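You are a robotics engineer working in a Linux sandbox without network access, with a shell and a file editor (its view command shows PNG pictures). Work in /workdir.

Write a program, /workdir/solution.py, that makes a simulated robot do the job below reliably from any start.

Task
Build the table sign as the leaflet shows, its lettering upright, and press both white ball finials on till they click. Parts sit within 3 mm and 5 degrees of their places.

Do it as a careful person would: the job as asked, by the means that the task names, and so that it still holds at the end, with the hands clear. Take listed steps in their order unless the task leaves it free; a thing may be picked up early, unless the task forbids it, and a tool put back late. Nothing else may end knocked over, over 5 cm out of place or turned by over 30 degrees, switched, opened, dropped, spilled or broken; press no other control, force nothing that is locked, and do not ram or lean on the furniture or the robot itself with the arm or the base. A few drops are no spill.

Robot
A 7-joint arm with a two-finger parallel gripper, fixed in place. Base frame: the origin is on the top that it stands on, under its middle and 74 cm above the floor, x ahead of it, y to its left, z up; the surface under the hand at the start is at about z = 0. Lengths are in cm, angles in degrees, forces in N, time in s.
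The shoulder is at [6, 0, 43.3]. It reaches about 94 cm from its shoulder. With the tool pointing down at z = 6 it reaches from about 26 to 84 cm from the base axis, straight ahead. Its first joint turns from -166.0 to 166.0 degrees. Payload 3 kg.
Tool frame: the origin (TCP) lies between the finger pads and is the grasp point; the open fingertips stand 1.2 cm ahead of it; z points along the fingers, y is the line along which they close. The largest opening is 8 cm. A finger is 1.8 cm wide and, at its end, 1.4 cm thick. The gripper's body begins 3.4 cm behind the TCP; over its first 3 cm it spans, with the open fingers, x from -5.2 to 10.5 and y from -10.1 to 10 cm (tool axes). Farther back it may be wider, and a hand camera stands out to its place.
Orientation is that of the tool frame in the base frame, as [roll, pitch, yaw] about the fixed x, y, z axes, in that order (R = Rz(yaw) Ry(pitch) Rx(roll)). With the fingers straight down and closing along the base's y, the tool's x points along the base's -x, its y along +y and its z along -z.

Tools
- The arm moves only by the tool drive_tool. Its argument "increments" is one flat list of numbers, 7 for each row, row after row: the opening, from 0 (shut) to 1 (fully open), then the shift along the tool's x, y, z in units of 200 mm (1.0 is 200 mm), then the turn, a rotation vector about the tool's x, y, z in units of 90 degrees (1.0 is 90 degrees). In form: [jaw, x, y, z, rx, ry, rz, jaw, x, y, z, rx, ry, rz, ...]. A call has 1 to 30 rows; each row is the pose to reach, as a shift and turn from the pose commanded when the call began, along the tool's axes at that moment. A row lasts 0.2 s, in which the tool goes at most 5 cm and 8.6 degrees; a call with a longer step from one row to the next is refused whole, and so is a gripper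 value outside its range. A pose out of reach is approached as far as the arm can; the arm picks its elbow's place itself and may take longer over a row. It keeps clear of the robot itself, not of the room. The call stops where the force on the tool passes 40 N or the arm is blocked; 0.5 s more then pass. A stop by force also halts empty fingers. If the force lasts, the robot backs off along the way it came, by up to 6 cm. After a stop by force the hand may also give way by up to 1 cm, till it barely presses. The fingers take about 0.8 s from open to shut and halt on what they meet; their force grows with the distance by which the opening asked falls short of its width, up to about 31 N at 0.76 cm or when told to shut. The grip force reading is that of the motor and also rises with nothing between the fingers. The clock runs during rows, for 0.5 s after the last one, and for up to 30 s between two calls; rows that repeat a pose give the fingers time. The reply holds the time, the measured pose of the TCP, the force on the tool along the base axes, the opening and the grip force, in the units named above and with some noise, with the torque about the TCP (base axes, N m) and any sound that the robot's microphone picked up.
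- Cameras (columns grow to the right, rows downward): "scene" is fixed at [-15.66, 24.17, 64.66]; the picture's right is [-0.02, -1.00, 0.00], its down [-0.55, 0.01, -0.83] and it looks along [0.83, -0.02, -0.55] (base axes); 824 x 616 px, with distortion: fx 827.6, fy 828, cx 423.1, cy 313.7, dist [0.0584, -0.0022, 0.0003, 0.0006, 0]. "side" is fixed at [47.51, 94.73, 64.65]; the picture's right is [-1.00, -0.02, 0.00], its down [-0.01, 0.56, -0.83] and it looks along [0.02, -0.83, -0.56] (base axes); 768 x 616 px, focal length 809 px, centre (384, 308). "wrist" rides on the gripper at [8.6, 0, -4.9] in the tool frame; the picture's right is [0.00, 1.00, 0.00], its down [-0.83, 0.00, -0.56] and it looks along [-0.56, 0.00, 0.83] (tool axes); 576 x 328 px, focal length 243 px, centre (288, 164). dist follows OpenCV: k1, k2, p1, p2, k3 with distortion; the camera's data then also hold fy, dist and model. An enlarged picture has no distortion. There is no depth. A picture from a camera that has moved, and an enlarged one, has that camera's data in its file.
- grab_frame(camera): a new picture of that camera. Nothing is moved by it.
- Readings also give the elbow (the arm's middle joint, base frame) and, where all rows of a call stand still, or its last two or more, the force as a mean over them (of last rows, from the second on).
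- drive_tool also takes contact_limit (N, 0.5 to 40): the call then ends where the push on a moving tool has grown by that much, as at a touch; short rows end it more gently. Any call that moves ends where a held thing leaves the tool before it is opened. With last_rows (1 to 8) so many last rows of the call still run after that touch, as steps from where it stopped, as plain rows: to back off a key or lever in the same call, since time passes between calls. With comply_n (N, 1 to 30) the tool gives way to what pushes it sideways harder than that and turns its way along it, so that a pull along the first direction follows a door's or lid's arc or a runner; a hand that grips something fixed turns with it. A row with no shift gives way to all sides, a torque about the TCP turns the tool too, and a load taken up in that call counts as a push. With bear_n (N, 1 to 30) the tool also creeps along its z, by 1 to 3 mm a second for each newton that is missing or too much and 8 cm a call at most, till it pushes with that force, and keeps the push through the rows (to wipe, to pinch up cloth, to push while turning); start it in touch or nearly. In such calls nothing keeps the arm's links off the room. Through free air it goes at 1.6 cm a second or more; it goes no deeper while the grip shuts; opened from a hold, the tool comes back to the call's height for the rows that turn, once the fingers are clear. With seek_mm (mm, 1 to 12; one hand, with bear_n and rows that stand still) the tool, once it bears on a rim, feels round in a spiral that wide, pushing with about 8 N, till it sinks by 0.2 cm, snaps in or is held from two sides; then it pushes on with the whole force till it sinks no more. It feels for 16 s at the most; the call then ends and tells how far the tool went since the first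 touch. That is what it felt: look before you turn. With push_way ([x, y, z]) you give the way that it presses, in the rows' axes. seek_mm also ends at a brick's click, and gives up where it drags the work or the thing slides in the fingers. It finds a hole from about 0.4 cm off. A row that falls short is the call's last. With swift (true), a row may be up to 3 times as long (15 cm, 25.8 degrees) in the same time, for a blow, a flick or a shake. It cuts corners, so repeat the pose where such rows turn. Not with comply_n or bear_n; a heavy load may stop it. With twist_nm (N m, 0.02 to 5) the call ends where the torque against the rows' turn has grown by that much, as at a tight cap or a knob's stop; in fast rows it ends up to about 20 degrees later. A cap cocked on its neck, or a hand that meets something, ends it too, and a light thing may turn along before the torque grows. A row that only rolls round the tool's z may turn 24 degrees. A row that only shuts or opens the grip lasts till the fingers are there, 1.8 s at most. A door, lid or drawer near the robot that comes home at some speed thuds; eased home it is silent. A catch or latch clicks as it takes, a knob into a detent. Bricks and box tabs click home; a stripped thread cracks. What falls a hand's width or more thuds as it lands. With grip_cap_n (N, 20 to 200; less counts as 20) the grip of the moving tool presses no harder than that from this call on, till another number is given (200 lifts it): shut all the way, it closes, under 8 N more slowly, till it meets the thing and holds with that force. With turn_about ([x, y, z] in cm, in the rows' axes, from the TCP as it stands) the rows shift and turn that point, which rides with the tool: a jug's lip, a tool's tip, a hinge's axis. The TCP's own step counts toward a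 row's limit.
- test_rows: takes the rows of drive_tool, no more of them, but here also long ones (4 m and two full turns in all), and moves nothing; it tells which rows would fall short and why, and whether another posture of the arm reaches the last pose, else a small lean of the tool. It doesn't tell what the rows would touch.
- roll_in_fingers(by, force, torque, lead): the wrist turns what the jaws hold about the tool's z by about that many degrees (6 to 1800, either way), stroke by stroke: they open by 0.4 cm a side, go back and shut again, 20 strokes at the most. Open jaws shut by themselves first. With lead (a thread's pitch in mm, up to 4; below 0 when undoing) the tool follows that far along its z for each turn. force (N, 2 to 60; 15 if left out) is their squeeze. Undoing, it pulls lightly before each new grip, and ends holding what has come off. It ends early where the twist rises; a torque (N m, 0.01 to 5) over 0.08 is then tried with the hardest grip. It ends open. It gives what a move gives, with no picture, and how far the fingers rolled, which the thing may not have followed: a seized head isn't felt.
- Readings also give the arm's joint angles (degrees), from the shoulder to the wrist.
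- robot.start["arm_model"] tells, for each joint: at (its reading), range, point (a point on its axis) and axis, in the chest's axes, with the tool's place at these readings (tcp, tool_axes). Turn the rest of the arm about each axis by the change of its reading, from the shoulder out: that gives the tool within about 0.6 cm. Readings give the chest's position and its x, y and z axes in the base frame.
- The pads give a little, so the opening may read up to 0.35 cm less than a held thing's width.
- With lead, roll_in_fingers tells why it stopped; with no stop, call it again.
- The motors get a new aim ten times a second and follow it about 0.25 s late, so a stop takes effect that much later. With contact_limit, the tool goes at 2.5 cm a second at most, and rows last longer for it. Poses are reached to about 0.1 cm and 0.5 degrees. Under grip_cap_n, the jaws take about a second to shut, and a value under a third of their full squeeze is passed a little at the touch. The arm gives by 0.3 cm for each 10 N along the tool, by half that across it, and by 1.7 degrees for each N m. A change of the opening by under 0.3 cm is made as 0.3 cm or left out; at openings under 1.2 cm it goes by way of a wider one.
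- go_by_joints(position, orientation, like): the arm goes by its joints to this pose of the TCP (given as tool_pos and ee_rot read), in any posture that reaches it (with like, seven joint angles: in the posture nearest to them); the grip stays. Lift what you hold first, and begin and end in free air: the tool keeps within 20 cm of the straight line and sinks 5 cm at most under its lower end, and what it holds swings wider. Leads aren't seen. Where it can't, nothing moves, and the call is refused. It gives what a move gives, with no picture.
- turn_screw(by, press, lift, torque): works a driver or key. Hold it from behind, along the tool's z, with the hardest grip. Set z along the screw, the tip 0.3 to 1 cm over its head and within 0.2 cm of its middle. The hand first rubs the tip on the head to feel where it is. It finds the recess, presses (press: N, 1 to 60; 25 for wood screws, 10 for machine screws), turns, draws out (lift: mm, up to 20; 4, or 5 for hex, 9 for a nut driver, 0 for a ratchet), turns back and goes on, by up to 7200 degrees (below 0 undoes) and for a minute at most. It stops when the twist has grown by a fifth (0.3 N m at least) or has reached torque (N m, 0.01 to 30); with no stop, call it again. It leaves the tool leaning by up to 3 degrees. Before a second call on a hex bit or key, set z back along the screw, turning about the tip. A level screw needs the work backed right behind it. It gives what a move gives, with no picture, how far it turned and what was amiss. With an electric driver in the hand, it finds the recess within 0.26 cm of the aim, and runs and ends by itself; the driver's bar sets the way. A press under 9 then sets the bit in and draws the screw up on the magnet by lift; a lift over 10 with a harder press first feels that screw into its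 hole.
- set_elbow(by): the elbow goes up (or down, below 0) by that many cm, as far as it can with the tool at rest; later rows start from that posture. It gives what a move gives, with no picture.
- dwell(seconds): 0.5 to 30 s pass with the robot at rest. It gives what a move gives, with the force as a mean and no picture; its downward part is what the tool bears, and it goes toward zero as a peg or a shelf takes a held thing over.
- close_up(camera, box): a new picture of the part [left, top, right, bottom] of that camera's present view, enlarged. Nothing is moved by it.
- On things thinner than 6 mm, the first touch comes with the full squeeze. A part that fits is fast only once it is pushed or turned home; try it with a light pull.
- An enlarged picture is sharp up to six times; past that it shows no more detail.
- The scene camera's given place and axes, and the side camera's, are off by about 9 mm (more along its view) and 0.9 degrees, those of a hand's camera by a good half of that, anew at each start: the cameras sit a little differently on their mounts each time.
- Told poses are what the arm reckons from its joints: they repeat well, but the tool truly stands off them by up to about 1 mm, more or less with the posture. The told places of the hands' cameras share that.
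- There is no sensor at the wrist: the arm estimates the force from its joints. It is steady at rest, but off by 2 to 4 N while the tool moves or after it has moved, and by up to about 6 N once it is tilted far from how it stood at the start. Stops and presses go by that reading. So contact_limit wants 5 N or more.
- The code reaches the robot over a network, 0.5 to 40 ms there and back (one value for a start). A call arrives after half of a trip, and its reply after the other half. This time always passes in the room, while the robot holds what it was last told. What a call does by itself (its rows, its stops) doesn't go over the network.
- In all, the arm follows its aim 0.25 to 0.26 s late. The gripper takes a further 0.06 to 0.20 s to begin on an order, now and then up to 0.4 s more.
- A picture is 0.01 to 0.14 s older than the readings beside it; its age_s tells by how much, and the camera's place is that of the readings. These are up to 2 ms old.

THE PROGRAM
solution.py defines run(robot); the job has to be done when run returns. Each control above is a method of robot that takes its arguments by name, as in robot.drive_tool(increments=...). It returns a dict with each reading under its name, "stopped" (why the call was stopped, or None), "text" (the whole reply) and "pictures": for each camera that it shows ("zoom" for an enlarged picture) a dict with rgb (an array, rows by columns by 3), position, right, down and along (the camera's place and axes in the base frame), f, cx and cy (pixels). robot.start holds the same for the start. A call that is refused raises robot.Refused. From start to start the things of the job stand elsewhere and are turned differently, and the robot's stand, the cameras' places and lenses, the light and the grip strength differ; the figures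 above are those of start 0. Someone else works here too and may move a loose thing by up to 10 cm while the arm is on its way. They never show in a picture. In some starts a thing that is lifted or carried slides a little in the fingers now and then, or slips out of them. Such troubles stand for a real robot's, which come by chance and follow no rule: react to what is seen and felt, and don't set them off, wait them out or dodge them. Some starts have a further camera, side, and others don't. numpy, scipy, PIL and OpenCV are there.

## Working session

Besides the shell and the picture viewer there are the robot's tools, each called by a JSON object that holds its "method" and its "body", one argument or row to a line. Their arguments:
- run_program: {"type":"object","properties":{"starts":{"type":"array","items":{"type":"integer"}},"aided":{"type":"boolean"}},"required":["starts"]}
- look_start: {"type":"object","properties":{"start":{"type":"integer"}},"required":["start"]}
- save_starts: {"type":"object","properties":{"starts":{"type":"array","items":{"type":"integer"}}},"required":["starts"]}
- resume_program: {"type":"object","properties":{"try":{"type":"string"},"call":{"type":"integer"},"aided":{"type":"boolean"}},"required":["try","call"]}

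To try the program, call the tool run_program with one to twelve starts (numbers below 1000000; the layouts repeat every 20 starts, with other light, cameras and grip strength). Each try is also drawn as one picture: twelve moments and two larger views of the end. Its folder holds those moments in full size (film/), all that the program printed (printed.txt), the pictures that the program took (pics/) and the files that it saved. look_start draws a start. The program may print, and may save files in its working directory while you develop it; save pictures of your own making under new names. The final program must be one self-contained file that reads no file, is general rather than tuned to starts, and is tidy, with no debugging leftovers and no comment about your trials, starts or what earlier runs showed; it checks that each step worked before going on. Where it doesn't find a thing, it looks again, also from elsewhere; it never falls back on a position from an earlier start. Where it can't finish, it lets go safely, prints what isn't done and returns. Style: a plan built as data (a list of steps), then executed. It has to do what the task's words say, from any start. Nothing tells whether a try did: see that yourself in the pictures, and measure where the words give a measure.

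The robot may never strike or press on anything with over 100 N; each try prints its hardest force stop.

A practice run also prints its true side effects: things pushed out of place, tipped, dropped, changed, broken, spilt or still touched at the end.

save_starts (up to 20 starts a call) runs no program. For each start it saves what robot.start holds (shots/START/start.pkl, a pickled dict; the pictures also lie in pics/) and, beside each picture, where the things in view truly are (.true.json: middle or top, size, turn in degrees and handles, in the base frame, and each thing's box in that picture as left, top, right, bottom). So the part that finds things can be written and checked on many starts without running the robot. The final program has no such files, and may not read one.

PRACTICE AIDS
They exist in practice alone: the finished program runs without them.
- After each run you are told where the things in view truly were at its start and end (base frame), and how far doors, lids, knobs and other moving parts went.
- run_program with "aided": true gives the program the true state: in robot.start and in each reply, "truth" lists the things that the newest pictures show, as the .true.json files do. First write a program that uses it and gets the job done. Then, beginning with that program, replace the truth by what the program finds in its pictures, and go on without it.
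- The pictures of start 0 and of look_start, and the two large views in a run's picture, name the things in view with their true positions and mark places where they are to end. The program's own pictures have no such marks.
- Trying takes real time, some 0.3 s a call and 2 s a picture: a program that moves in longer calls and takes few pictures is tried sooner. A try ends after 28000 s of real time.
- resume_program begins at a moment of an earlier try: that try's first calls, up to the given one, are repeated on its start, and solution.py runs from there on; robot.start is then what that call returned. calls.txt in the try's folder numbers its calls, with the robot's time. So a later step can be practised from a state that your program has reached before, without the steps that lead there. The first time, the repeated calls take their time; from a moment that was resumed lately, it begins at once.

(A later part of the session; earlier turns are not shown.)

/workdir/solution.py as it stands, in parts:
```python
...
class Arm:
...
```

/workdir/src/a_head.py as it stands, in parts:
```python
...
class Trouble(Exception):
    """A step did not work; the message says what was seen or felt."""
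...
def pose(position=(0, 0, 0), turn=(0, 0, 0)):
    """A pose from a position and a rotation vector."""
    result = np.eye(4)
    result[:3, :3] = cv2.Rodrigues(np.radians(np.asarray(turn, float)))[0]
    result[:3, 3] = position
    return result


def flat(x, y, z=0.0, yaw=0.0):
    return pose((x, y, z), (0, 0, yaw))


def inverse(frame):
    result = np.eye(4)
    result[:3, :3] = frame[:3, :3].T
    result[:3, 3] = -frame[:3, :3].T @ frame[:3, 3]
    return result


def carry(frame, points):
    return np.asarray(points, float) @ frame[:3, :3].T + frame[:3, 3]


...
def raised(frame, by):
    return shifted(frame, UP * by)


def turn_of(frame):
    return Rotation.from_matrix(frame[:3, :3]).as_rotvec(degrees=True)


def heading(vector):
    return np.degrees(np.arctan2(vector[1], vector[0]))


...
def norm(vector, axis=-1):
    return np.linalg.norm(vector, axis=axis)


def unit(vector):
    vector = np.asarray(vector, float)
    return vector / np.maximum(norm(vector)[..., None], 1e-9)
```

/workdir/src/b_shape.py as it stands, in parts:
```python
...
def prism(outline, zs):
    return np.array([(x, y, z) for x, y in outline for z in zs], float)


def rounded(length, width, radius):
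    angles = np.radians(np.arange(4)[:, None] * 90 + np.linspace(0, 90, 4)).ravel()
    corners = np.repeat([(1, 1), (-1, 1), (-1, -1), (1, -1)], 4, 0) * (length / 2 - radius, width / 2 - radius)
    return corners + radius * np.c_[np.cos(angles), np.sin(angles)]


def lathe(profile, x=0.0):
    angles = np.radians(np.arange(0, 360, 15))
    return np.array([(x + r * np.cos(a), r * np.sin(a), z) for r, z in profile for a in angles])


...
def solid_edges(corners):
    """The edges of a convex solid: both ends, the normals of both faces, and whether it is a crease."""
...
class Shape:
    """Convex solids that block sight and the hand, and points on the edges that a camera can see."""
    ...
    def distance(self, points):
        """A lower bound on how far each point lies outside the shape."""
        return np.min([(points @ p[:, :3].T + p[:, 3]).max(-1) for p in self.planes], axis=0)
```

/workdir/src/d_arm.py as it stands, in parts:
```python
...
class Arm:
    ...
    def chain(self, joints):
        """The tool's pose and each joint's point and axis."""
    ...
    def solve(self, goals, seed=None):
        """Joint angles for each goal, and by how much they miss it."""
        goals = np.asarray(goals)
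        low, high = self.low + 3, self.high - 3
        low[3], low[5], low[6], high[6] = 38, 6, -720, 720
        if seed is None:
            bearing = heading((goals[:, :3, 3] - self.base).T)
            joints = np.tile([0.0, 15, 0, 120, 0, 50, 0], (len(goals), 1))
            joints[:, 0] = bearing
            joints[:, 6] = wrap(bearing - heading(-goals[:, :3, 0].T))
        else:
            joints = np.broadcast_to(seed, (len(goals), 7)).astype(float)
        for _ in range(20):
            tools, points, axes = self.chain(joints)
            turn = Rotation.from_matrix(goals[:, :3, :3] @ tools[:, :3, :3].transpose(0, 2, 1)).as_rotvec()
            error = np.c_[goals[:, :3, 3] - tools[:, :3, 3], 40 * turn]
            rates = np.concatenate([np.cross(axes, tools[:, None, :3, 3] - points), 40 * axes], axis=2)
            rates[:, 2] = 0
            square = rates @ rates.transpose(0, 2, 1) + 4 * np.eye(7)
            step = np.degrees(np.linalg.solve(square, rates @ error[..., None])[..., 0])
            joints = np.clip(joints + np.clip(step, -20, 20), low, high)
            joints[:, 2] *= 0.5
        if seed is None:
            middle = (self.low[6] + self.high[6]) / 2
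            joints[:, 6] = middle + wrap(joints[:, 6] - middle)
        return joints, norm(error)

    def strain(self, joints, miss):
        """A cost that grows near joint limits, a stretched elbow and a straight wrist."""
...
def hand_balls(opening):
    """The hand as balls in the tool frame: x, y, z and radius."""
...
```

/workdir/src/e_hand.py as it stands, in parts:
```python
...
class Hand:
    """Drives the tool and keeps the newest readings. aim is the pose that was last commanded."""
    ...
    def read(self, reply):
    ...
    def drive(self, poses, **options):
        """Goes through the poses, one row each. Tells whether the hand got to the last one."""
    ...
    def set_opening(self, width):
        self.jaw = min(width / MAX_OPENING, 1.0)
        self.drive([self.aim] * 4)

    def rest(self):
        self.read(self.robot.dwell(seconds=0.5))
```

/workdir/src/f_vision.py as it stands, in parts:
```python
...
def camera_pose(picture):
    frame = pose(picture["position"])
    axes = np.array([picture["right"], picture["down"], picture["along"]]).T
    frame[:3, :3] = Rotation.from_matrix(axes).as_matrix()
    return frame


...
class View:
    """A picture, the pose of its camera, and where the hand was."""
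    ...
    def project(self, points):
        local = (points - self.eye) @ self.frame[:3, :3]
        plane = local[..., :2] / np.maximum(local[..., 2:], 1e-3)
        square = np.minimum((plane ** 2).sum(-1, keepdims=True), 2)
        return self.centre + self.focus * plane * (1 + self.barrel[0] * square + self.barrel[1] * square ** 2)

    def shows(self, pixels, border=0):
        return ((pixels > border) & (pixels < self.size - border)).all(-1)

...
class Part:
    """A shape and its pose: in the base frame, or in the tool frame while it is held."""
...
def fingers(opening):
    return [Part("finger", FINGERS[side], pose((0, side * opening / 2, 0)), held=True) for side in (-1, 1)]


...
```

View /workdir/tmp/m.png

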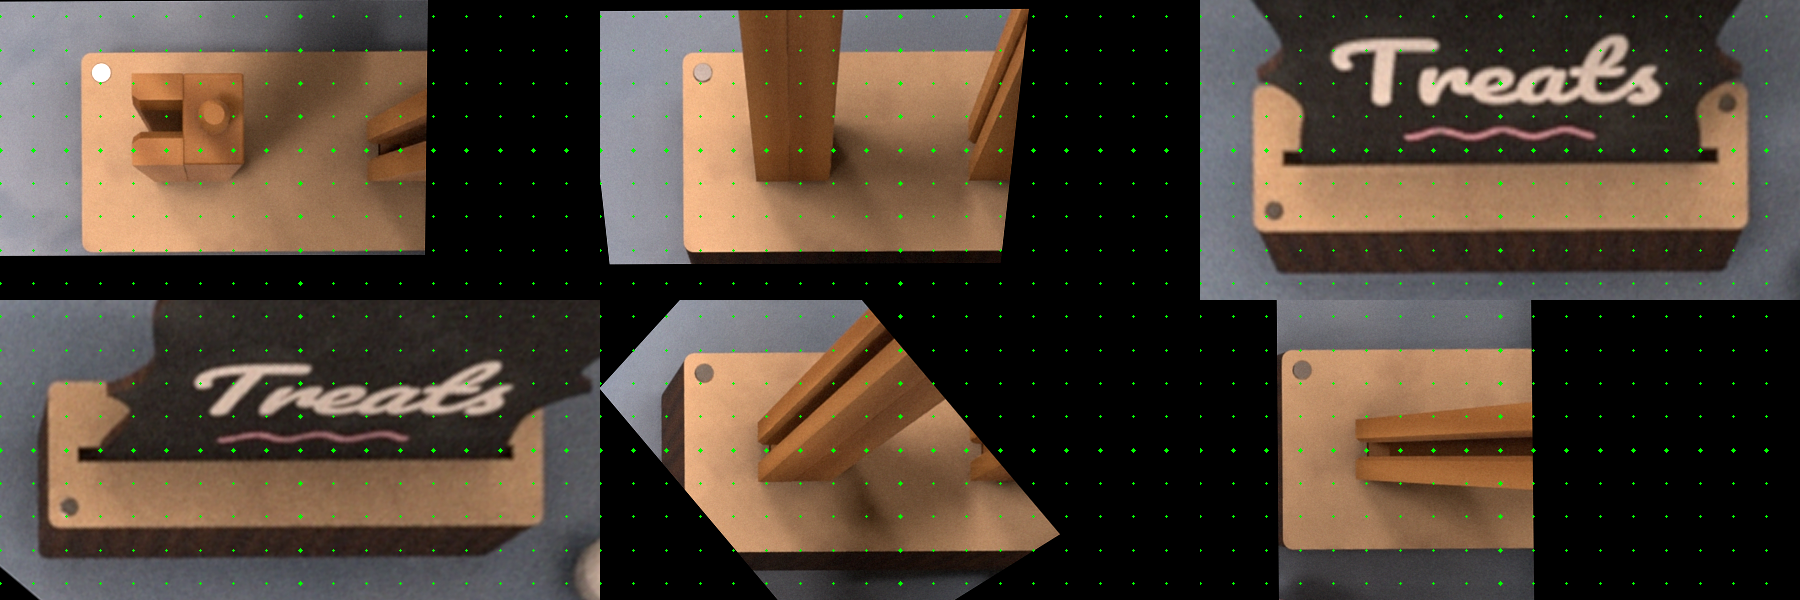

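```bash
cd /workdir; cat > src/c_kit.py <<'EOF'


# ---------------------------------------------------------------- the kit's parts

MAX_OPENING = 8.0
FOOT_TOP, SOCKET_X = 3.2, 6.65
TENON, POST_TOP, PEG_X, PEG_TOP = 2.0, 13.6, 0.5, 14.6
RACK_TOP, RACK_X = 2.7, 3.2
EASEL_TOP, BOARD_IN_EASEL, BOARD_REST = 3.2, 7.2, 6.0
BALL_MIDDLE, BALL_TOP = 1.05, 2.2


def slab(length, width, top, corner, openings=()):
    """A block that lies on the table. Shadows blur its lower edges, so only the upper ones count."""
    corners = prism(rounded(length, width, corner), (0, top))
    edges = [edge for edge in solid_edges(corners) if min(edge[0][2], edge[1][2]) > 0]
    return Shape([corners], edges + [edge for opening in openings for edge in rim(*opening, top)], 0.3)


def post_shape():
    """Upright, the origin under the tenon and the groove toward -x."""
    shaft = box((-1.1, 1.1), (-0.9, 0.9), (TENON, POST_TOP))
    tenon = np.vstack([box((-0.7, 0.7), (-0.6, 0.6), (0.12, TENON)), box((-0.58, 0.58), (-0.48, 0.48), (0,))])
    peg = lathe([(0.3, POST_TOP), (0.3, PEG_TOP - 0.2), (0.2, PEG_TOP)], PEG_X)
    edges = [e for e in solid_edges(shaft) if not (e[0][0] < 0 and e[1][0] < 0 and e[0][2] == e[1][2])]
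    edges += [e for e in solid_edges(tenon) if min(e[0][2], e[1][2]) < TENON]
    edges += [e for e in solid_edges(peg) if max(e[0][2], e[1][2]) > POST_TOP]
    edges.append((np.array((-0.1, -0.3, POST_TOP)), np.array((-0.1, 0.3, POST_TOP)), UP, UP, True))
    for z, (y, end) in itertools.product((TENON, POST_TOP), ((-0.9, -0.5), (0.9, 0.5))):
        edges.append((np.array((-1.1, y, z)), np.array((-1.1, end, z)), (-1, 0, 0), UP * np.sign(z - 7), True))
    return Shape([shaft, tenon, peg], edges, 0.12)


def board_shape():
    """Upright in the x-z plane, the origin at its middle."""
    eighth = np.array([(0, 6.5), (0.3, 6.1), (0.5, 5.92), (0.8, 5.71), (1.1, 5.59), (1.4, 5.56), (1.8, 5.59),
                       (2.3, 5.71), (2.8, 5.86), (3.3, 5.96), (3.8, 6.0), (4.2, 5.98), (4.6, 5.87), (5.0, 5.65),
                       (5.35, 5.35)])
    quarter = np.vstack([eighth, eighth[-2:0:-1, ::-1]])
    quarter = np.c_[quarter[:, 0], np.zeros(len(quarter)), quarter[:, 1]]
    outline = np.vstack([carry(pose(turn=(0, angle, 0)), quarter) for angle in (0, 90, 180, 270)])
    across = np.array([0.0, 1.0, 0.0])
    normals = unit(np.cross(np.roll(outline, -1, 0) - outline, across))
    edges = []
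    for a, b, normal, last in zip(outline, np.roll(outline, -1, 0), normals, np.roll(normals, 1, 0)):
        edges += [(a + 0.2 * face, b + 0.2 * face, normal, face, True) for face in (across, -across)]
        edges.append((a - 0.2 * across, a + 0.2 * across, normal, last, normal @ last < 0.5))
    core = np.array([(x, y, z) for x, z in rounded(11.1, 11.1, 1.5) for y in (-0.2, 0.2)])
    points = np.array([(x, y, z) for x, z in ((6.5, 0), (0, 6.5), (-6.5, 0), (0, -6.5)) for y in (-0.2, 0.2)])
    lobes = [np.array([(x + a, y, z + b) for x, z in rounded(4, 4, 1.9) for y in (-0.2, 0.2)])
             for a in (-3.95, 3.95) for b in (-3.95, 3.95)]
    return Shape([core, points, *lobes], edges, 0.2)


def finger_shape(side):
    """One finger in the tool frame, its pad's face at y = 0."""
    pad = box((-0.9, 0.9), (0, side * 1.4), (-0.7, 1.2))
    return Shape([pad, box((-1.0, 1.0), (side * 0.9, side * 2.8), (-3.4, -0.7))], solid_edges(pad), 0.05)


FOOT = slab(20, 8, FOOT_TOP, 0.6, [(-SOCKET_X, 1.44, 1.24), (SOCKET_X, 1.44, 1.24), (0, 2.56, 0.52)])
RACK = slab(13, 6, RACK_TOP, 0.3)
EASEL = slab(14.9, 4.4, EASEL_TOP, 0.3, [(0, 13.1, 0.44)])
POST = post_shape()
BOARD = board_shape()
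BALL = Shape([lathe([(0.8, 0), (1.1, 0.6), (1.15, 1.05), (1.0, 1.6), (0.6, 2.03), (0.05, BALL_TOP)])], spacing=0.15)
LEAFLET = Shape([np.array([(x, y, z) for x in (-21, 21) for y, z in ((-9.65, 0), (3.75, 26.5), (9.65, 0))])], spacing=1.0)
PLINTH = Shape([box((-20, 15.5), (-12, 24), (5.5, 10.5)), box((-12, 15), (-9, 9), (0, 30))], [])
FINGERS = {side: finger_shape(side) for side in (-1, 1)}
EOF
cat > src/h_space.py <<'EOF'


# ---------------------------------------------------------------- finding room for the arm

def upright_tool(position, yaw, tilt=0.0):
    """Fingers down, the camera toward yaw; a tilt swings the fingers toward the camera's side."""
    return flat(*position, yaw) @ pose(turn=(180, 0, 0)) @ pose(turn=(0, tilt, 0))


def balls_of(part):
    """A held part as balls in the tool frame."""
    points = part.shape.points[::max(1, len(part.shape.points) // 60)]
    return np.c_[carry(part.frame, points), np.full(len(points), 0.3)]


class Space:
    """Knows what stands where, and how much room a posture leaves."""

    MARGIN = 17.0

    def __init__(self, arm):
        self.arm = arm
        self.parts = [Part("plinth", PLINTH, np.eye(4))]
        self.sites = []

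    def standing(self):
        return [part for part in self.parts if not part.held]

    def fence(self):
        """The arm stays near the robot and the places of the job: walls may stand beyond."""
        ring = lathe([(self.MARGIN, 0)])[:, :2]
        sites = np.vstack([self.arm.base[:2] + 0.7 * ring, *self.sites])
        return ConvexHull((sites[:, None] + ring).reshape(-1, 2)).equations

    def room(self, joints, opening, target=None, load=None):
        """The least gap in each posture. The fingers may touch the target."""
        tools, points, _ = self.arm.chain(joints)
        balls = hand_balls(opening) if load is None else np.vstack([hand_balls(opening), balls_of(load)])
        centres = np.einsum("nij,bj->nbi", tools[:, :3, :3], balls[:, :3]) + tools[:, None, :3, 3]
        links = [points[:, 4] + share * (points[:, 3] - points[:, 4]) for share in (0, 0.25, 0.5)]
        links.append(tools[:, :3, 3] - 22 * tools[:, :3, 2])
        centres = np.concatenate([centres, np.stack(links, axis=1)], axis=1)
        radii = np.r_[balls[:, 3], np.full(len(links), 7.0)]
        bulky = np.r_[(balls[:, 2] < -4) & (balls[:, 3] > 1), np.ones(len(links), bool)]
        fence = self.fence()
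        gaps = np.minimum(centres[..., 2], -(centres[..., :2] @ fence[:, :2].T + fence[:, 2]).max(-1)) - radii
        if target is not None:
            gaps[:, ~bulky] = np.inf
        for part in self.standing():
            local = carry(inverse(part.frame), centres)
            near = (norm(local - part.shape.middle) - radii < part.shape.radius + 4) & (bulky | (part is not target))
            gaps[near] = np.minimum(gaps[near], part.shape.distance(local[near]) - (near * radii)[near])
        return gaps.min(1)

    def costs(self, tools, opening, target=None, joints=None):
        """A cost for each way of doing something, given as a short run of tool poses; and its first posture."""
        tools = np.asarray(tools)
        total, first = np.zeros(len(tools)), None
        for poses in tools.transpose(1, 0, 2, 3):
            joints, miss = self.arm.solve(poses, joints)
            first = joints if first is None else first
            cost = self.arm.strain(joints, miss)
            fine = cost < 1000
            gap = self.room(joints[fine], opening, target) if fine.any() else np.zeros(0)
            cost[fine] += 8 * np.maximum(1 - gap / 3, 0) ** 2 + np.where(gap < 0.25, 500 - 20 * gap, 0)
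            total = np.maximum(total, cost)
        return total, first

    def route(self, start, tool, goal, opening, load):
        """Tool poses that lead from the posture start to the pose goal, over everything in between."""
        end, _ = self.arm.solve([goal])
        hang = 1.5 if load is None else max(1.5, tool[2, 3] - carry(load.at(tool), load.shape.corners)[:, 2].min())
        near = norm(goal[:2, 3] - tool[:2, 3]) < 4 and np.abs(end[0] - start).max() < 60
        best = None
        for level in ([0] if near else []) + [20, 25, 30, 36]:
            stops = [start]
            for frame, seed in ((tool, start), (goal, end[0])):
                rise = level + hang - frame[2, 3]
                if rise > 0.5:
                    lifts = [raised(frame, rise * share) for share in (0.35, 0.7, 1)]
                    stops += list(self.arm.solve(lifts, seed)[0])[::1 if frame is tool else -1]
            stops.append(end[0])
            joints = np.vstack([np.linspace(a, b, int(np.abs(b - a).max() / 1.0) + 2)[1:]
                                for a, b in zip(stops, stops[1:])])
            gaps = self.room(np.vstack([start, joints[::2], end]), opening, load=load)
            lack = min(2.5, gaps[0] - 0.3, gaps[-1] - 0.3) - gaps.min()
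            if best is None or lack < best[0]:
                best = lack, gaps.min(), joints
            if lack <= 0:
                break
        debug("route level", level, "lack %.1f gap %.1f" % best[:2], end.round().tolist())  # DEBUG
        if best[0] > 0 and best[1] < 0.5:
            raise Trouble("there is no free way for the arm")
        return thinned([tool, *self.arm.chain(best[2])[0][:-1], goal])


def thinned(path):
    """Keeps as few poses of a dense path as the rows allow, closer together at both ends."""
    lengths = [max(norm(m[:3, 3]) / 3.6, norm(turn_of(m)) / 6.8) for m in map(lambda a, b: inverse(a) @ b, path, path[1:])]
    marks = np.r_[0, np.cumsum(lengths) + 1e-6 * np.arange(1, len(path))]
    count = int(np.ceil(marks[-1])) + 2
    speeds = np.minimum(1, 0.4 * np.minimum(np.arange(1, count + 1), np.arange(count, 0, -1)))
    poses = []
    for index in np.interp(np.cumsum(speeds) / speeds.sum() * marks[-1], marks, np.arange(len(path))):
        k = min(int(index), len(path) - 2)
        move = inverse(path[k]) @ path[k + 1]
        poses.append(path[k] @ pose(move[:3, 3] * (index - k), turn_of(move) * (index - k)))
    return poses
EOF
cat > src/g_eyes.py <<'EOF'


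# ---------------------------------------------------------------- the cameras

class Eyes:
    """Takes pictures. mount is what the wrist camera truly sits off its told place, in the tool frame."""

    def __init__(self, robot, hand):
        self.robot, self.hand = robot, hand
        self.first = robot.start["pictures"]
        self.seat = inverse(hand.tool) @ camera_pose(self.first["wrist"])
        self.mount = np.eye(4)

    def view(self, camera, picture, tool=None):
        frame = camera_pose(picture)
        if camera == "wrist":
            tool = frame @ inverse(self.seat) if tool is None else tool
            frame = tool @ self.mount @ self.seat
        view = View(picture, frame, self.hand.tool if tool is None else tool, self.hand.opening)
        view.camera, view.picture = camera, picture  # DEBUG
        return view

    def expected(self, camera="wrist", tool=None):
        """The view that the camera has now, or would have from the given tool pose, without a new picture."""
        return self.view(camera, self.first[camera], self.hand.tool if tool is None else tool)

    def whole(self, camera="wrist"):
        return logged(self.view(camera, self.robot.grab_frame(camera=camera)["pictures"][camera]))

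    def close(self, points, slack, camera="wrist"):
        """An enlarged picture of the points and slack cm around them, or None where they are out of view."""
        wide = self.expected(camera)
        pixels = wide.project(points)
        inside = wide.shows(pixels)
        if not inside.any():
            return None
        pad = slack * wide.focus[0] / norm(points[inside] - wide.eye).mean()
        pixels = np.clip(pixels, 0, wide.size)
        low, high = pixels.min(0) - pad, pixels.max(0) + pad
        half = wide.size / 2 * np.clip(((high - low) / wide.size).max(), 1 / 6, 0.95)
        middle = np.clip((low + high) / 2, half, wide.size - half)
        window = np.r_[middle - half, middle + half].astype(int).tolist()
        return logged(self.view(camera, self.robot.close_up(camera=camera, box=window)["pictures"]["zoom"]))
EOF
cat > src/z_debug.py <<'EOF'
LOG = []
def debug(*a): print(*a)
def logged(view):
    LOG.append(dict(picture=view.picture, camera=view.camera, tool=view.tool, frame=view.frame, opening=view.opening, tag=TAG[0]))
    return view
TAG = [""]
def save_log():
    import pickle
    pickle.dump(LOG, open("log.pkl", "wb"))
EOF
cat > x4.py <<'EOF'
def run(robot):
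    hand = Hand(robot); arm = Arm(robot.start); eyes = Eyes(robot, hand); space = Space(arm)
    T = robot.start['truth']
    shapes = dict(foot=(FOOT, -1.6), post=(POST, -7.3), chalk=(BOARD, 0), ball=(BALL, -1.1), leaflet=(LEAFLET, -13.3))
    P = {}
    for t in T:
        for k, (s, dz) in shapes.items():
            if k in t['name']:
                x, y, z = t['centre']; P.setdefault(k, []).append(Part(k, s, flat(x, y, z + dz, t['yaw'])))
    P['rack'] = [Part('rack', RACK, raised((P['post'][0].frame + P['post'][1].frame) / 2, -0.7))]
    P['easel'] = [Part('easel', EASEL, raised(P['chalk'][0].frame, -7.2))]
    for k in P:
        space.parts += P[k]
        if k != 'leaflet': space.sites += [p.frame[:2, 3] for p in P[k]]
    LOG.append(dict(tag='truth', parts={k: [p.frame for p in v] for k, v in P.items()}, seat=eyes.seat))
    def travel(goal):
        ok = hand.drive(space.route(hand.joints, hand.aim, goal, hand.opening, None))
        if not ok: print('NOT THERE', hand.text)
        hand.rest()
    def best(cands, extra=0):
        c, q = space.costs([[x] for x in cands], hand.opening)
        c = c + extra + np.abs(q - hand.joints).max(1) / 100
        k = np.argmin(c); print('cost', c[k].round(1)); return cands[k]
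    hand.go(raised(hand.aim, 42 - hand.aim[2, 3]))
    mid = np.mean(space.sites, 0); b = heading(mid - arm.base[:2])
    for k, (db, r, dy) in enumerate([(0, 38, 0), (-22, 48, 35), (22, 52, -45)]):
        p = arm.base + flat(0, 0, 0, b + db)[:3, 0] * r + UP * 42
        travel(upright_tool(p, b + 180 + dy, 10))
        TAG[0] = 'wide'; eyes.whole()
        for n in ('foot', 'rack', 'easel'):
            TAG[0] = n; part = P[n][0]
            pts = carry(part.frame, part.shape.corners)
            if n != 'foot': pts = np.vstack([pts, pts + UP * 12])
            eyes.close(pts, 2)
        if k < 2:
            TAG[0] = 'finger'
            for f in fingers(hand.opening): eyes.close(carry(f.at(hand.tool), f.shape.solids[0]), 0.5)
            hand.set_opening(3)
    def hover(name, point, h, yaws):
        cands = [upright_tool(point + UP * h, y, t) for y in yaws for t in (0, -10, 10, -20, 20)]
        travel(best(cands, np.tile([0, 1, 1, 3, 3], len(yaws))))
        TAG[0] = name
    for p in P['post'][:1]:
        hover('post', carry(p.frame, UP * 12.3), 7, heading(p.frame[:3, 0]) + np.arange(4) * 90)
        eyes.close(carry(p.frame, p.shape.corners), 0.5); eyes.close(carry(p.frame, POST.solids[2]), 0.5)
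    p = P['foot'][0]
    hover('foothover', carry(p.frame, (6.65, 0, 3.2)), 14, heading(p.frame[:3, 0]) + np.arange(4) * 90)
    eyes.close(carry(p.frame, p.shape.corners), 0.5); eyes.close(carry(p.frame, [(6.65, 0, 3.2)]), 0.5)
    p = P['chalk'][0]
    hover('board', carry(p.frame, UP * 4.3), 8, heading(p.frame[:3, 0]) + np.arange(2) * 180)
    eyes.close(carry(p.frame, p.shape.corners), 0.5)
    for p in P['ball']:
        hover('ball', p.frame[:3, 3], 9, np.arange(12) * 30)
        eyes.close(carry(p.frame, p.shape.corners), 1.0)
    save_log()
EOF
cat src/z_debug.py src/[a-h]_*.py x4.py > solution.py; python3 -c "
import time;t=time.time();import solution as s;print(time.time()-t,[len(x.points) for x in (s.FOOT,s.POST,s.BOARD,s.BALL)])
import pickle,numpy as np
st=pickle.load(open('shots/5/start.pkl','rb'));a=s.Arm(st)
G=[s.upright_tool((26.7,77.5,13),y,t) for y in (0,90,180,270) for t in (-20,-10,0,10,20)]
t=time.time();q,m=a.solve(G);print(time.time()-t);print(np.c_[q,m,a.strain(q,m)].round(1))
"
```

```text
2.265516757965088 [242, 923, 730, 672]
0.03361082077026367
[[  70.9   73.2    0.    40.5   19.4   74.4 -115.8   31.  1034. ]
 [  72.9   81.6    0.    38.    10.    73.4 -110.2   13.7 1018.1]
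 [  75.1   79.2    0.    38.    -0.    67.1 -104.9    5.1 1009.2]
 [  77.    75.3    0.    41.9  -11.1   61.1  -97.8    0.     2.5]
 [  78.7   73.3    0.    46.5  -23.2   58.3  -89.3    0.     1.3]
 [  76.5   88.6    0.    38.    -5.1  115.5 -194.9   54.  1061. ]
 [  75.7   94.6    0.    38.    -2.4   92.8 -194.3    6.3 1015.2]
 [  75.1   79.2    0.    38.    -0.    67.1 -194.9    5.1 1010.4]
 [  74.7   66.8    0.    59.7    3.8   43.9 -197.8    0.     1.8]
 [  74.9   62.6    0.    71.5   11.4   27.  -204.4    0.  1004. ]
 [  78.7   73.4    0.    46.5  -23.2   58.3   90.7    0.     1.3]
 [  77.    75.3    0.    41.8  -11.1   61.1   82.2    0.     2.5]
 [  75.1   79.2    0.    38.    -0.    67.1   75.1    5.1 1009.2]
 [  72.9   81.6    0.    38.    10.    73.4   69.8   13.7 1018.1]
 [  70.9   73.2    0.    40.5   19.4   74.4   64.2   31.  1034. ]
 [  74.9   62.6    0.    71.5   11.4   27.   -24.4    0.     0. ]
 [  74.7   66.8    0.    59.7    3.8   43.9  -17.8    0.     0. ]
 [  75.1   79.2    0.    38.    -0.    67.1  -14.9    5.1 1009.2]
 [  75.7   94.3    0.    38.    -2.4   92.   -14.2   14.6 1022.4]
 [  76.5   88.6    0.    38.    -5.1  115.5  -14.9   54.  1059.9]]
```

```bash
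cd /workdir; python3 - <<'EOF'
s=open('src/d_arm.py').read()
old=s[s.index("            rates[:, 2] = 0\n"):s.index("            joints = np.clip(joints + np.clip")]
new='''            rates[:, 2] = 0
            for _ in range(2):
                square = rates @ rates.transpose(0, 2, 1) + 4 * np.eye(7)
                step = np.degrees(np.linalg.solve(square, rates @ error[..., None])[..., 0])
                rates[((joints <= low) & (step < 0)) | ((joints >= high) & (step > 0))] = 0
'''
open('src/d_arm.py','w').write(s.replace(old,new))
EOF
cat src/z_debug.py src/[a-h]_*.py x4.py > solution.py
```

```text
(no output)
```

{"method": "run_program", "body": {
  "starts": [5],
  "aided": true
}}

```text
start 5: the program ran to its end; ended at 42 s after 42 calls; force stops 0; side effects: none; picture: runs/006_start5/film.png
truly, at the start (base frame, cm): terrazzo sign foot middle [15.5, 56.9, 1.6], turned -144.0 degrees; grooved post middle [20.3, 77.5, 8.0], turned 0.0 degrees; grooved post middle [26.7, 77.5, 8.0], turned 0.0 degrees; treats chalkboard middle [32.5, 42.0, 7.2], turned -90.0 degrees; white ball finial middle [19.1, 69.6, 1.1], turned 70.0 degrees; white ball finial middle [24.7, 30.8, 1.1], turned -38.0 degrees; yellow letter block middle [18.5, 19.5, 1.5], turned 0.0 degrees
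truly, at the end (base frame, cm): terrazzo sign foot middle [15.5, 56.9, 1.6], turned -144.0 degrees; grooved post middle [20.3, 77.5, 8.0], turned 0.0 degrees; grooved post middle [26.7, 77.5, 8.0], turned 0.0 degrees; treats chalkboard middle [32.5, 42.0, 7.2], turned -90.0 degrees; white ball finial middle [19.1, 69.6, 1.1], turned 70.0 degrees; white ball finial middle [24.7, 30.8, 1.1], turned -38.0 degrees; pink letter block middle [25.3, 19.0, 1.5], turned -90.0 degrees; yellow letter block middle [18.5, 19.5, 1.5], turned 0.0 degrees; red letter block middle [25.7, 13.0, 1.5], turned 90.0 degrees; purple letter block middle [19.0, 13.2, 1.5], turned -90.0 degrees; maple stamp mount middle [22.0, -1.0, 1.6], turned -90.0 degrees; black keeper frame middle [31.0, -1.0, 1.5], turned -90.0 degrees; leaflet middle [54.4, -1.0, 13.3], turned -90.0 degrees
2, 40.43, 30.39] F [0.0, 0.0, 0.0] w 8.0 q [64, -13, 46, 150, 14, 40, 98] 
   t 1.8 p [-7.16, 40.4, 42.03] F [-0.7, -2.8, -0.6] w 8.0 q [82, -23, 25, 142, 11, 59, 99] 
route level 20 lack -0.3 gap -7.4 [[73.0, -23.0, 0.0, 142.0, -0.0, 71.0, 0.0]]
   t 5.0 p [17.22, 36.29, 42.05] F [1.3, -0.8, -0.2] w 8.0 q [79, -23, -6, 142, -2, 70, 2] 
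   t 6.1 p [17.2, 36.31, 42.04] F [1.3, -0.9, -0.4] w 8.0 q [79, -23, -6, 142, -2, 70, 2] 
   t 8.3 p [17.23, 36.28, 41.97] F [1.0, -0.9, -0.9] w 3.02 q [79, -23, -6, 142, -2, 71, 2] 
route level 20 lack -0.4 gap 2.9 [[54.0, -8.0, 0.0, 128.0, -9.0, 66.0, -50.0]]
   t 10.5 p [36.37, 37.21, 42.02] F [-0.8, 0.7, -2.0] w 3.02 q [72, -8, -18, 128, -11, 66, -48] 
   t 11.5 p [36.35, 37.22, 42.02] F [-0.8, 0.4, -1.9] w 3.02 q [72, -8, -18, 128, -11, 66, -48] 
   t 13.2 p [36.35, 37.22, 42.02] F [-0.9, 0.4, -1.9] w 3.02 q [72, -8, -18, 128, -11, 66, -48] 
route level 20 lack -0.3 gap -0.3 [[92.0, -2.0, 0.0, 121.0, 10.0, 65.0, 60.0]]
   t 16.7 p [1.6, 51.78, 41.97] F [0.7, 0.8, -0.3] w 3.02 q [84, -2, 8, 122, 10, 65, 59] 
   t 17.7 p [1.62, 51.77, 41.96] F [0.7, 0.8, -0.5] w 3.02 q [84, -2, 8, 122, 10, 65, 59] 
cost 0.9
route level 20 lack -0.3 gap -0.3 [[80.0, 63.0, 0.0, 53.0, 0.0, 64.0, 80.0]]
   t 21.4 p [20.25, 77.48, 20.0] F [0.3, -0.2, -0.7] w 3.02 q [80, 63, -1, 53, 1, 64, 79] 
   t 22.4 p [20.23, 77.48, 20.03] F [0.2, -0.3, -0.8] w 3.02 q [80, 63, -1, 53, 1, 64, 79] 
cost 0.8
route level 20 lack -0.9 gap 3.4 [[86.0, 24.0, 0.0, 131.0, 0.0, 26.0, 50.0]]
   t 25.6 p [10.07, 52.98, 17.21] F [1.2, 0.2, -1.5] w 3.02 q [80, 24, 5, 131, -5, 26, 53] 
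   t 26.7 p [10.07, 52.99, 17.2] F [1.3, 0.2, -1.6] w 3.02 q [80, 24, 5, 131, -5, 26, 53] 
cost 0.9
route level 20 lack -0.7 gap 3.2 [[58.0, 16.0, 0.0, 138.0, 0.0, 26.0, -32.0]]
   t 29.9 p [32.48, 42.04, 19.54] F [0.7, 0.0, -1.2] w 3.02 q [51, 16, 6, 138, -4, 26, -30] 
   t 31.0 p [32.46, 42.04, 19.54] F [0.8, -0.2, -1.3] w 3.02 q [51, 16, 6, 138, -4, 26, -29] 
cost 1.6
route level 20 lack -0.3 gap 2.6 [[79.0, 54.0, 0.0, 92.0, 5.0, 24.0, -15.0]]
   t 34.8 p [19.04, 69.67, 9.05] F [-0.2, -0.7, 0.6] w 3.02 q [72, 54, 7, 92, -8, 24, -7] 
   t 35.9 p [19.05, 69.64, 9.04] F [0.1, -0.9, 0.7] w 3.02 q [72, 54, 7, 92, -8, 24, -7] 
cost 3.3
route level 20 lack -0.3 gap 2.3 [[59.0, 24.0, 0.0, 152.0, -1.0, 13.0, -0.0]]
   t 40.9 p [24.75, 30.83, 9.0] F [0.7, -1.2, -0.7] w 3.02 q [58, 24, 0, 152, -2, 14, 0] 
   t 41.9 p [24.75, 30.84, 9.02] F [0.8, -1.2, -0.7] w 3.02 q [58, 24, 0, 152, -2, 13, 0]
```

```bash
cd /workdir; sed -i 's/^def debug(\*a): print(\*a)/def debug(*a):\n    with open("debug.txt", "a") as f: print(*a, file=f)/' src/z_debug.py; sed -i "s/print('cost'/debug('cost'/; s/^    LOG.append(dict(tag='truth'/    space.sites.append(hand.tool[:2, 3])\n    LOG.append(dict(tag='truth'/; s/^        travel(upright_tool(p, b + 180 + dy, 10))/        space.sites.append(p[:2]); travel(upright_tool(p, b + 180 + dy, 10))/" x4.py; sed -i "s/^    mid = np.mean(space.sites, 0)/    mid = np.mean(space.sites[:-1], 0)/" x4.py; cat src/z_debug.py src/[a-h]_*.py x4.py > solution.py
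```

```text
(no output)
```

{"method": "run_program", "body": {
  "starts": [0,2,3,8,9,10,11,14,18,27],
  "aided": true
}}

```text
start 0: the program ran to its end; ended at 37 s after 42 calls; force stops 0; side effects: none; picture: runs/007_start0/film.png
truly, at the start (base frame, cm): terrazzo sign foot middle [52.2, 25.7, 1.6], turned 105.0 degrees; grooved post middle [69.2, 40.4, 8.0], turned -45.0 degrees; grooved post middle [73.7, 35.9, 8.0], turned -45.0 degrees; treats chalkboard middle [52.7, 6.7, 7.2], turned -135.0 degrees; white ball finial middle [39.9, 17.5, 1.1], turned 147.0 degrees; white ball finial middle [67.5, 28.8, 1.1], turned 121.0 degrees; leaflet middle [77.7, 8.7, 13.3], turned -132.0 degrees; pink letter block middle [31.3, -4.5, 1.5], turned -135.0 degrees; red letter block middle [27.4, -9.0, 1.5], turned 45.0 degrees; yellow letter block middle [26.9, 0.7, 1.5], turned -45.0 degrees; leaflet middle [37.7, -39.2, 13.3], turned -135.0 degrees; purple letter block middle [22.8, -4.1, 1.5], turned -135.0 degrees
truly, at the end (base frame, cm): terrazzo sign foot middle [52.2, 25.7, 1.6], turned 105.0 degrees; grooved post middle [69.2, 40.4, 8.0], turned -45.0 degrees; grooved post middle [73.7, 35.9, 8.0], turned -45.0 degrees; treats chalkboard middle [52.7, 6.7, 7.2], turned -135.0 degrees; white ball finial middle [39.9, 17.5, 1.1], turned 147.0 degrees; white ball finial middle [67.5, 28.8, 1.1], turned 121.0 degrees; leaflet middle [77.7, 8.7, 13.3], turned -132.0 degrees

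start 2: the program ran to its end; ended at 43 s after 42 calls; force stops 0; side effects: none; picture: runs/007_start2/film.png
truly, at the start (base frame, cm): terrazzo sign foot middle [42.1, -17.1, 1.6], turned -22.0 degrees; grooved post middle [57.5, -20.3, 8.0], turned -90.0 degrees; grooved post middle [57.5, -26.7, 8.0], turned -90.0 degrees; treats chalkboard middle [22.0, -32.5, 7.2], turned -180.0 degrees; white ball finial middle [10.9, -29.5, 1.1], turned 143.0 degrees; white ball finial middle [26.5, -10.5, 1.1], turned 149.0 degrees
truly, at the end (base frame, cm): terrazzo sign foot middle [42.1, -17.1, 1.6], turned -22.0 degrees; grooved post middle [57.5, -20.3, 8.0], turned -90.0 degrees; grooved post middle [57.5, -26.7, 8.0], turned -90.0 degrees; treats chalkboard middle [22.0, -32.5, 7.2], turned -180.0 degrees; white ball finial middle [10.9, -29.5, 1.1], turned 143.0 degrees; white ball finial middle [26.5, -10.5, 1.1], turned 149.0 degrees; yellow letter block middle [-0.5, -18.5, 1.5], turned -90.0 degrees; pink letter block middle [-1.0, -25.3, 1.5], turned -180.0 degrees; purple letter block middle [-6.8, -19.0, 1.5], turned -180.0 degrees; red letter block middle [-7.0, -25.7, 1.5], turned 0.0 degrees

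start 3: the program ran to its end; ended at 39 s after 42 calls; force stops 0; side effects: none; picture: runs/007_start3/film.png
truly, at the start (base frame, cm): terrazzo sign foot middle [30.7, 64.5, 1.6], turned 93.0 degrees; grooved post middle [15.3, 67.5, 8.0], turned 0.0 degrees; grooved post middle [21.7, 67.5, 8.0], turned 0.0 degrees; treats chalkboard middle [27.5, 32.0, 7.2], turned -90.0 degrees; white ball finial middle [14.3, 40.9, 1.1], turned -5.0 degrees; white ball finial middle [22.1, 47.6, 1.1], turned -110.0 degrees
truly, at the end (base frame, cm): terrazzo sign foot middle [30.7, 64.5, 1.6], turned 93.0 degrees; grooved post middle [15.3, 67.5, 8.0], turned 0.0 degrees; grooved post middle [21.7, 67.5, 8.0], turned 0.0 degrees; treats chalkboard middle [27.5, 32.0, 7.2], turned -90.0 degrees; white ball finial middle [14.3, 40.9, 1.1], turned -5.0 degrees; white ball finial middle [22.1, 47.6, 1.1], turned -110.0 degrees; leaflet middle [49.3, 66.7, 13.3], turned -92.0 degrees; pink letter block middle [20.3, 9.0, 1.5], turned -90.0 degrees; yellow letter block middle [13.5, 9.5, 1.5], turned 0.0 degrees

start 8: the program ran to its end; ended at 50 s after 44 calls; force stops 0; side effects: none; picture: runs/007_start8/film.png
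truly, at the start (base frame, cm): terrazzo sign foot middle [35.6, 17.5, 1.6], turned 82.0 degrees; grooved post middle [51.5, 29.8, 8.0], turned -45.0 degrees; grooved post middle [56.0, 25.3, 8.0], turned -45.0 degrees; treats chalkboard middle [35.0, -3.9, 7.2], turned -135.0 degrees; white ball finial middle [34.1, -11.5, 1.1], turned -89.0 degrees; white ball finial middle [27.2, -1.5, 1.1], turned -21.0 degrees; leaflet middle [65.9, 10.0, 13.3], turned -149.0 degrees
truly, at the end (base frame, cm): terrazzo sign foot middle [35.6, 17.5, 1.6], turned 82.0 degrees; grooved post middle [51.5, 29.8, 8.0], turned -45.0 degrees; grooved post middle [56.0, 25.3, 8.0], turned -45.0 degrees; treats chalkboard middle [35.0, -3.9, 7.2], turned -135.0 degrees; white ball finial middle [34.1, -11.5, 1.1], turned -89.0 degrees; white ball finial middle [27.2, -1.5, 1.1], turned -21.0 degrees; pink letter block middle [13.6, -15.1, 1.5], turned -135.0 degrees; red letter block middle [9.7, -19.6, 1.5], turned 45.0 degrees; leaflet middle [65.9, 10.0, 13.3], turned -149.0 degrees; black keeper frame middle [3.5, -33.2, 1.5], turned -135.0 degrees

start 9: the program ran to its end; ended at 38 s after 42 calls; force stops 0; side effects: none; picture: runs/007_start9/film.png
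truly, at the start (base frame, cm): terrazzo sign foot middle [40.5, 15.8, 1.6], turned -101.0 degrees; grooved post middle [58.5, 29.8, 8.0], turned -45.0 degrees; grooved post middle [63.1, 25.3, 8.0], turned -45.0 degrees; treats chalkboard middle [42.1, -3.9, 7.2], turned -135.0 degrees; white ball finial middle [28.8, 7.5, 1.1], turned 18.0 degrees; white ball finial middle [47.9, 5.2, 1.1], turned -49.0 degrees; leaflet middle [61.6, -4.6, 13.3], turned -132.0 degrees
truly, at the end (base frame, cm): terrazzo sign foot middle [40.5, 15.8, 1.6], turned -101.0 degrees; grooved post middle [58.5, 29.8, 8.0], turned -45.0 degrees; grooved post middle [63.1, 25.3, 8.0], turned -45.0 degrees; treats chalkboard middle [42.1, -3.9, 7.2], turned -135.0 degrees; white ball finial middle [28.8, 7.5, 1.1], turned 18.0 degrees; white ball finial middle [47.9, 5.2, 1.1], turned -49.0 degrees; leaflet middle [61.6, -4.6, 13.3], turned -132.0 degrees; pink letter block middle [20.7, -15.1, 1.5], turned -135.0 degrees; yellow letter block middle [16.3, -9.9, 1.5], turned -45.0 degrees; red letter block middle [16.8, -19.6, 1.5], turned 45.0 degrees; purple letter block middle [12.2, -14.7, 1.5], turned -135.0 degrees

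start 10: the program ran to its end; ended at 40 s after 42 calls; force stops 0; side effects: none; picture: runs/007_start10/film.png
truly, at the start (base frame, cm): terrazzo sign foot middle [10.1, 40.0, 1.6], turned 2.0 degrees; grooved post middle [15.3, 62.5, 8.0], turned 0.0 degrees; grooved post middle [21.7, 62.5, 8.0], turned 0.0 degrees; treats chalkboard middle [27.5, 27.0, 7.2], turned -90.0 degrees; white ball finial middle [39.4, 32.0, 1.1], turned 172.0 degrees; white ball finial middle [12.3, 58.2, 1.1], turned 10.0 degrees; leaflet middle [44.2, 58.9, 13.3], turned -90.0 degrees
truly, at the end (base frame, cm): terrazzo sign foot middle [10.1, 40.0, 1.6], turned 2.0 degrees; grooved post middle [15.3, 62.5, 8.0], turned 0.0 degrees; grooved post middle [21.7, 62.5, 8.0], turned 0.0 degrees; treats chalkboard middle [27.5, 27.0, 7.2], turned -90.0 degrees; white ball finial middle [39.4, 32.0, 1.1], turned 172.0 degrees; white ball finial middle [12.3, 58.2, 1.1], turned 10.0 degrees; leaflet middle [44.2, 58.9, 13.3], turned -90.0 degrees

start 11: the program ran to its end; ended at 45 s after 42 calls; force stops 0; side effects: none; picture: runs/007_start11/film.png
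truly, at the start (base frame, cm): terrazzo sign foot middle [2.3, 70.7, 1.6], turned 115.0 degrees; grooved post middle [15.3, 72.5, 8.0], turned 0.0 degrees; grooved post middle [21.7, 72.5, 8.0], turned 0.0 degrees; treats chalkboard middle [27.5, 37.0, 7.2], turned -90.0 degrees; white ball finial middle [36.6, 38.2, 1.1], turned -58.0 degrees; white ball finial middle [6.1, 44.2, 1.1], turned -39.0 degrees; pink letter block middle [20.3, 14.0, 1.5], turned -90.0 degrees; red letter block middle [20.7, 8.0, 1.5], turned 90.0 degrees; yellow letter block middle [13.5, 14.5, 1.5], turned 0.0 degrees; leaflet middle [48.8, 70.0, 13.3], turned -89.0 degrees
truly, at the end (base frame, cm): terrazzo sign foot middle [2.3, 70.7, 1.6], turned 115.0 degrees; grooved post middle [15.3, 72.5, 8.0], turned 0.0 degrees; grooved post middle [21.7, 72.5, 8.0], turned 0.0 degrees; treats chalkboard middle [27.5, 37.0, 7.2], turned -90.0 degrees; white ball finial middle [36.6, 38.2, 1.1], turned -58.0 degrees; white ball finial middle [6.1, 44.2, 1.1], turned -39.0 degrees; yellow letter block middle [13.5, 14.5, 1.5], turned 0.0 degrees; pink letter block middle [20.3, 14.0, 1.5], turned -90.0 degrees; purple letter block middle [14.0, 8.2, 1.5], turned -90.0 degrees; red letter block middle [20.7, 8.0, 1.5], turned 90.0 degrees

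start 14: the program ran to its end; ended at 23 s after 42 calls; force stops 0; side effects: none; picture: runs/007_start14/film.png
truly, at the start (base frame, cm): terrazzo sign foot middle [13.2, 44.3, 1.6], turned -160.0 degrees; grooved post middle [15.3, 77.5, 8.0], turned 0.0 degrees; grooved post middle [21.7, 77.5, 8.0], turned 0.0 degrees; treats chalkboard middle [27.5, 42.0, 7.2], turned -90.0 degrees; white ball finial middle [10.3, 80.2, 1.1], turned -124.0 degrees; white ball finial middle [1.4, 54.8, 1.1], turned 15.0 degrees
truly, at the end (base frame, cm): terrazzo sign foot middle [13.2, 44.3, 1.6], turned -160.0 degrees; grooved post middle [15.3, 77.5, 8.0], turned 0.0 degrees; grooved post middle [21.7, 77.5, 8.0], turned 0.0 degrees; treats chalkboard middle [27.5, 42.0, 7.2], turned -90.0 degrees; white ball finial middle [10.3, 80.2, 1.1], turned -124.0 degrees; white ball finial middle [1.4, 54.8, 1.1], turned 15.0 degrees
h, approached as far as the arm can: row 1 (row 1: the arm would meet the robot's body; short by 1.4 cm and 1.0 degrees)
joints allow a turn about the tool's z of: [20.0, 0.0]
chest position: [-0.01, -0.01, 43.3]
chest axes: [[1.0, 0.0, 0.0], [0.0, 1.0, 0.0], [0.0, 0.0, 1.0]]
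NOT THERE t: 16.4
tool_pos: [-7.69, 43.33, 60.72]
ee_rot: [169.3, 7.1, -146.7]
contact_force: [-1.0, 2.2, 0.2]
torque: [-0.07, -0.32, -0.2]
gripper_width: 2.98
gripper_force: 0.1
joint angles: [-5.5, -88.8, 40.0, 115.4, 72.1, 123.3, 19.6]
elbow: [-24.82, 8.31, 50.3]
out of reach, approached as far as the arm can: row 1 (row 1: the arm would meet the robot's body; short by 1.4 cm and 2.0 degrees)
joints allow a turn about the tool's z of: [20.0, 0.0]
chest position: [-0.01, -0.01, 43.3]
chest axes: [[1.0, 0.0, 0.0], [0.0, 1.0, 0.0], [0.0, 0.0, 1.0]]
NOT THERE t: 18.3
tool_pos: [-7.69, 43.33, 60.72]
ee_rot: [169.3, 7.1, -146.7]
contact_force: [-0.8, 2.2, 0.3]
torque: [-0.07, -0.31, -0.22]
gripper_width: 2.98
gripper_force: 0.1
joint angles: [-5.5, -88.8, 40.0, 115.4, 72.1, 123.3, 19.6]
elbow: [-24.82, 8.31, 50.3]
out of reach, approached as far as the arm can: row 1 (row 1: the arm would meet the robot's body; short by 1.4 cm and 2.0 degrees)
joints allow a turn about the tool's z of: [20.0, 0.0]
chest position: [-0.01, -0.01, 43.3]
chest axes: [[1.0, 0.0, 0.0], [0.0, 1.0, 0.0], [0.0, 0.0, 1.0]]
NOT THERE t: 20.3
tool_pos: [-7.69, 43.33, 60.72]
ee_rot: [169.3, 7.1, -146.7]
contact_force: [-0.9, 2.1, 0.3]
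torque: [-0.07, -0.31, -0.21]
gripper_width: 2.98
gripper_force: 0.0
joint angles: [-5.5, -88.8, 40.0, 115.4, 72.1, 123.3, 19.6]
elbow: [-24.82, 8.31, 50.3]
out of reach, approached as far as the arm can: row 1 (row 1: the arm would meet the robot's body; short by 1.4 cm and 3.0 degrees)
joints allow a turn about the tool's z of: [20.0, 0.0]
chest position: [-0.01, -0.01, 43.3]
chest axes: [[1.0, 0.0, 0.0], [0.0, 1.0, 0.0], [0.0, 0.0, 1.0]]
NOT THERE t: 22.2
tool_pos: [-7.69, 43.33, 60.72]
ee_rot: [169.3, 7.1, -146.7]
contact_force: [-0.9, 2.1, 0.2]
torque: [-0.06, -0.29, -0.21]
gripper_width: 2.98
gripper_force: 0.0
joint angles: [-5.5, -88.8, 40.0, 115.4, 72.1, 123.3, 19.6]
elbow: [-24.82, 8.31, 50.3]
out of reach, approached as far as the arm can: row 1 (row 1: the arm would meet the robot's body; short by 1.4 cm and 3.0 degrees)
joints allow a turn about the tool's z of: [20.0, 0.0]
chest position: [-0.01, -0.01, 43.3]
chest axes: [[1.0, 0.0, 0.0], [0.0, 1.0, 0.0], [0.0, 0.0, 1.0]]

start 18: the program ran to its end; ended at 37 s after 42 calls; force stops 0; side effects: none; picture: runs/007_start18/film.png
truly, at the start (base frame, cm): terrazzo sign foot middle [14.0, 51.0, 1.6], turned 19.0 degrees; grooved post middle [15.3, 67.5, 8.0], turned 0.0 degrees; grooved post middle [21.7, 67.5, 8.0], turned 0.0 degrees; treats chalkboard middle [27.5, 32.0, 7.2], turned -90.0 degrees; white ball finial middle [16.7, 37.9, 1.1], turned -175.0 degrees; white ball finial middle [21.1, 38.6, 1.1], turned 81.0 degrees; leaflet middle [39.5, 69.9, 13.3], turned -82.0 degrees
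truly, at the end (base frame, cm): terrazzo sign foot middle [14.0, 51.0, 1.6], turned 19.0 degrees; grooved post middle [15.3, 67.5, 8.0], turned 0.0 degrees; grooved post middle [21.7, 67.5, 8.0], turned 0.0 degrees; treats chalkboard middle [27.5, 32.0, 7.2], turned -90.0 degrees; white ball finial middle [16.7, 37.9, 1.1], turned -175.0 degrees; white ball finial middle [21.1, 38.6, 1.1], turned 81.0 degrees; leaflet middle [39.5, 69.9, 13.3], turned -82.0 degrees

start 27: the program ran to its end; ended at 41 s after 42 calls; force stops 0; side effects: none; picture: runs/007_start27/film.png
truly, at the start (base frame, cm): terrazzo sign foot middle [23.8, -61.1, 1.6], turned 30.0 degrees; grooved post middle [36.9, -65.6, 8.0], turned -135.0 degrees; grooved post middle [32.4, -70.2, 8.0], turned -135.0 degrees; treats chalkboard middle [3.2, -49.2, 7.2], turned 135.0 degrees; white ball finial middle [6.0, -28.6, 1.1], turned 75.0 degrees; white ball finial middle [32.5, -45.0, 1.1], turned 171.0 degrees; leaflet middle [6.4, -83.3, 13.3], turned 135.0 degrees
truly, at the end (base frame, cm): terrazzo sign foot middle [23.8, -61.1, 1.6], turned 30.0 degrees; grooved post middle [36.9, -65.6, 8.0], turned -135.0 degrees; grooved post middle [32.4, -70.2, 8.0], turned -135.0 degrees; treats chalkboard middle [3.2, -49.2, 7.2], turned 135.0 degrees; white ball finial middle [6.0, -28.6, 1.1], turned 75.0 degrees; white ball finial middle [32.5, -45.0, 1.1], turned 171.0 degrees; yellow letter block middle [-2.8, -23.3, 1.5], turned -135.0 degrees; pink letter block middle [-8.0, -27.8, 1.5], turned 135.0 degrees
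```

```bash
ls /workdir/runs
```

```text
002_start2
003_start2
004_start2
005_start2
006_start5
007_start0
007_start10
007_start11
007_start14
007_start18
007_start2
007_start27
007_start3
007_start8
007_start9
```

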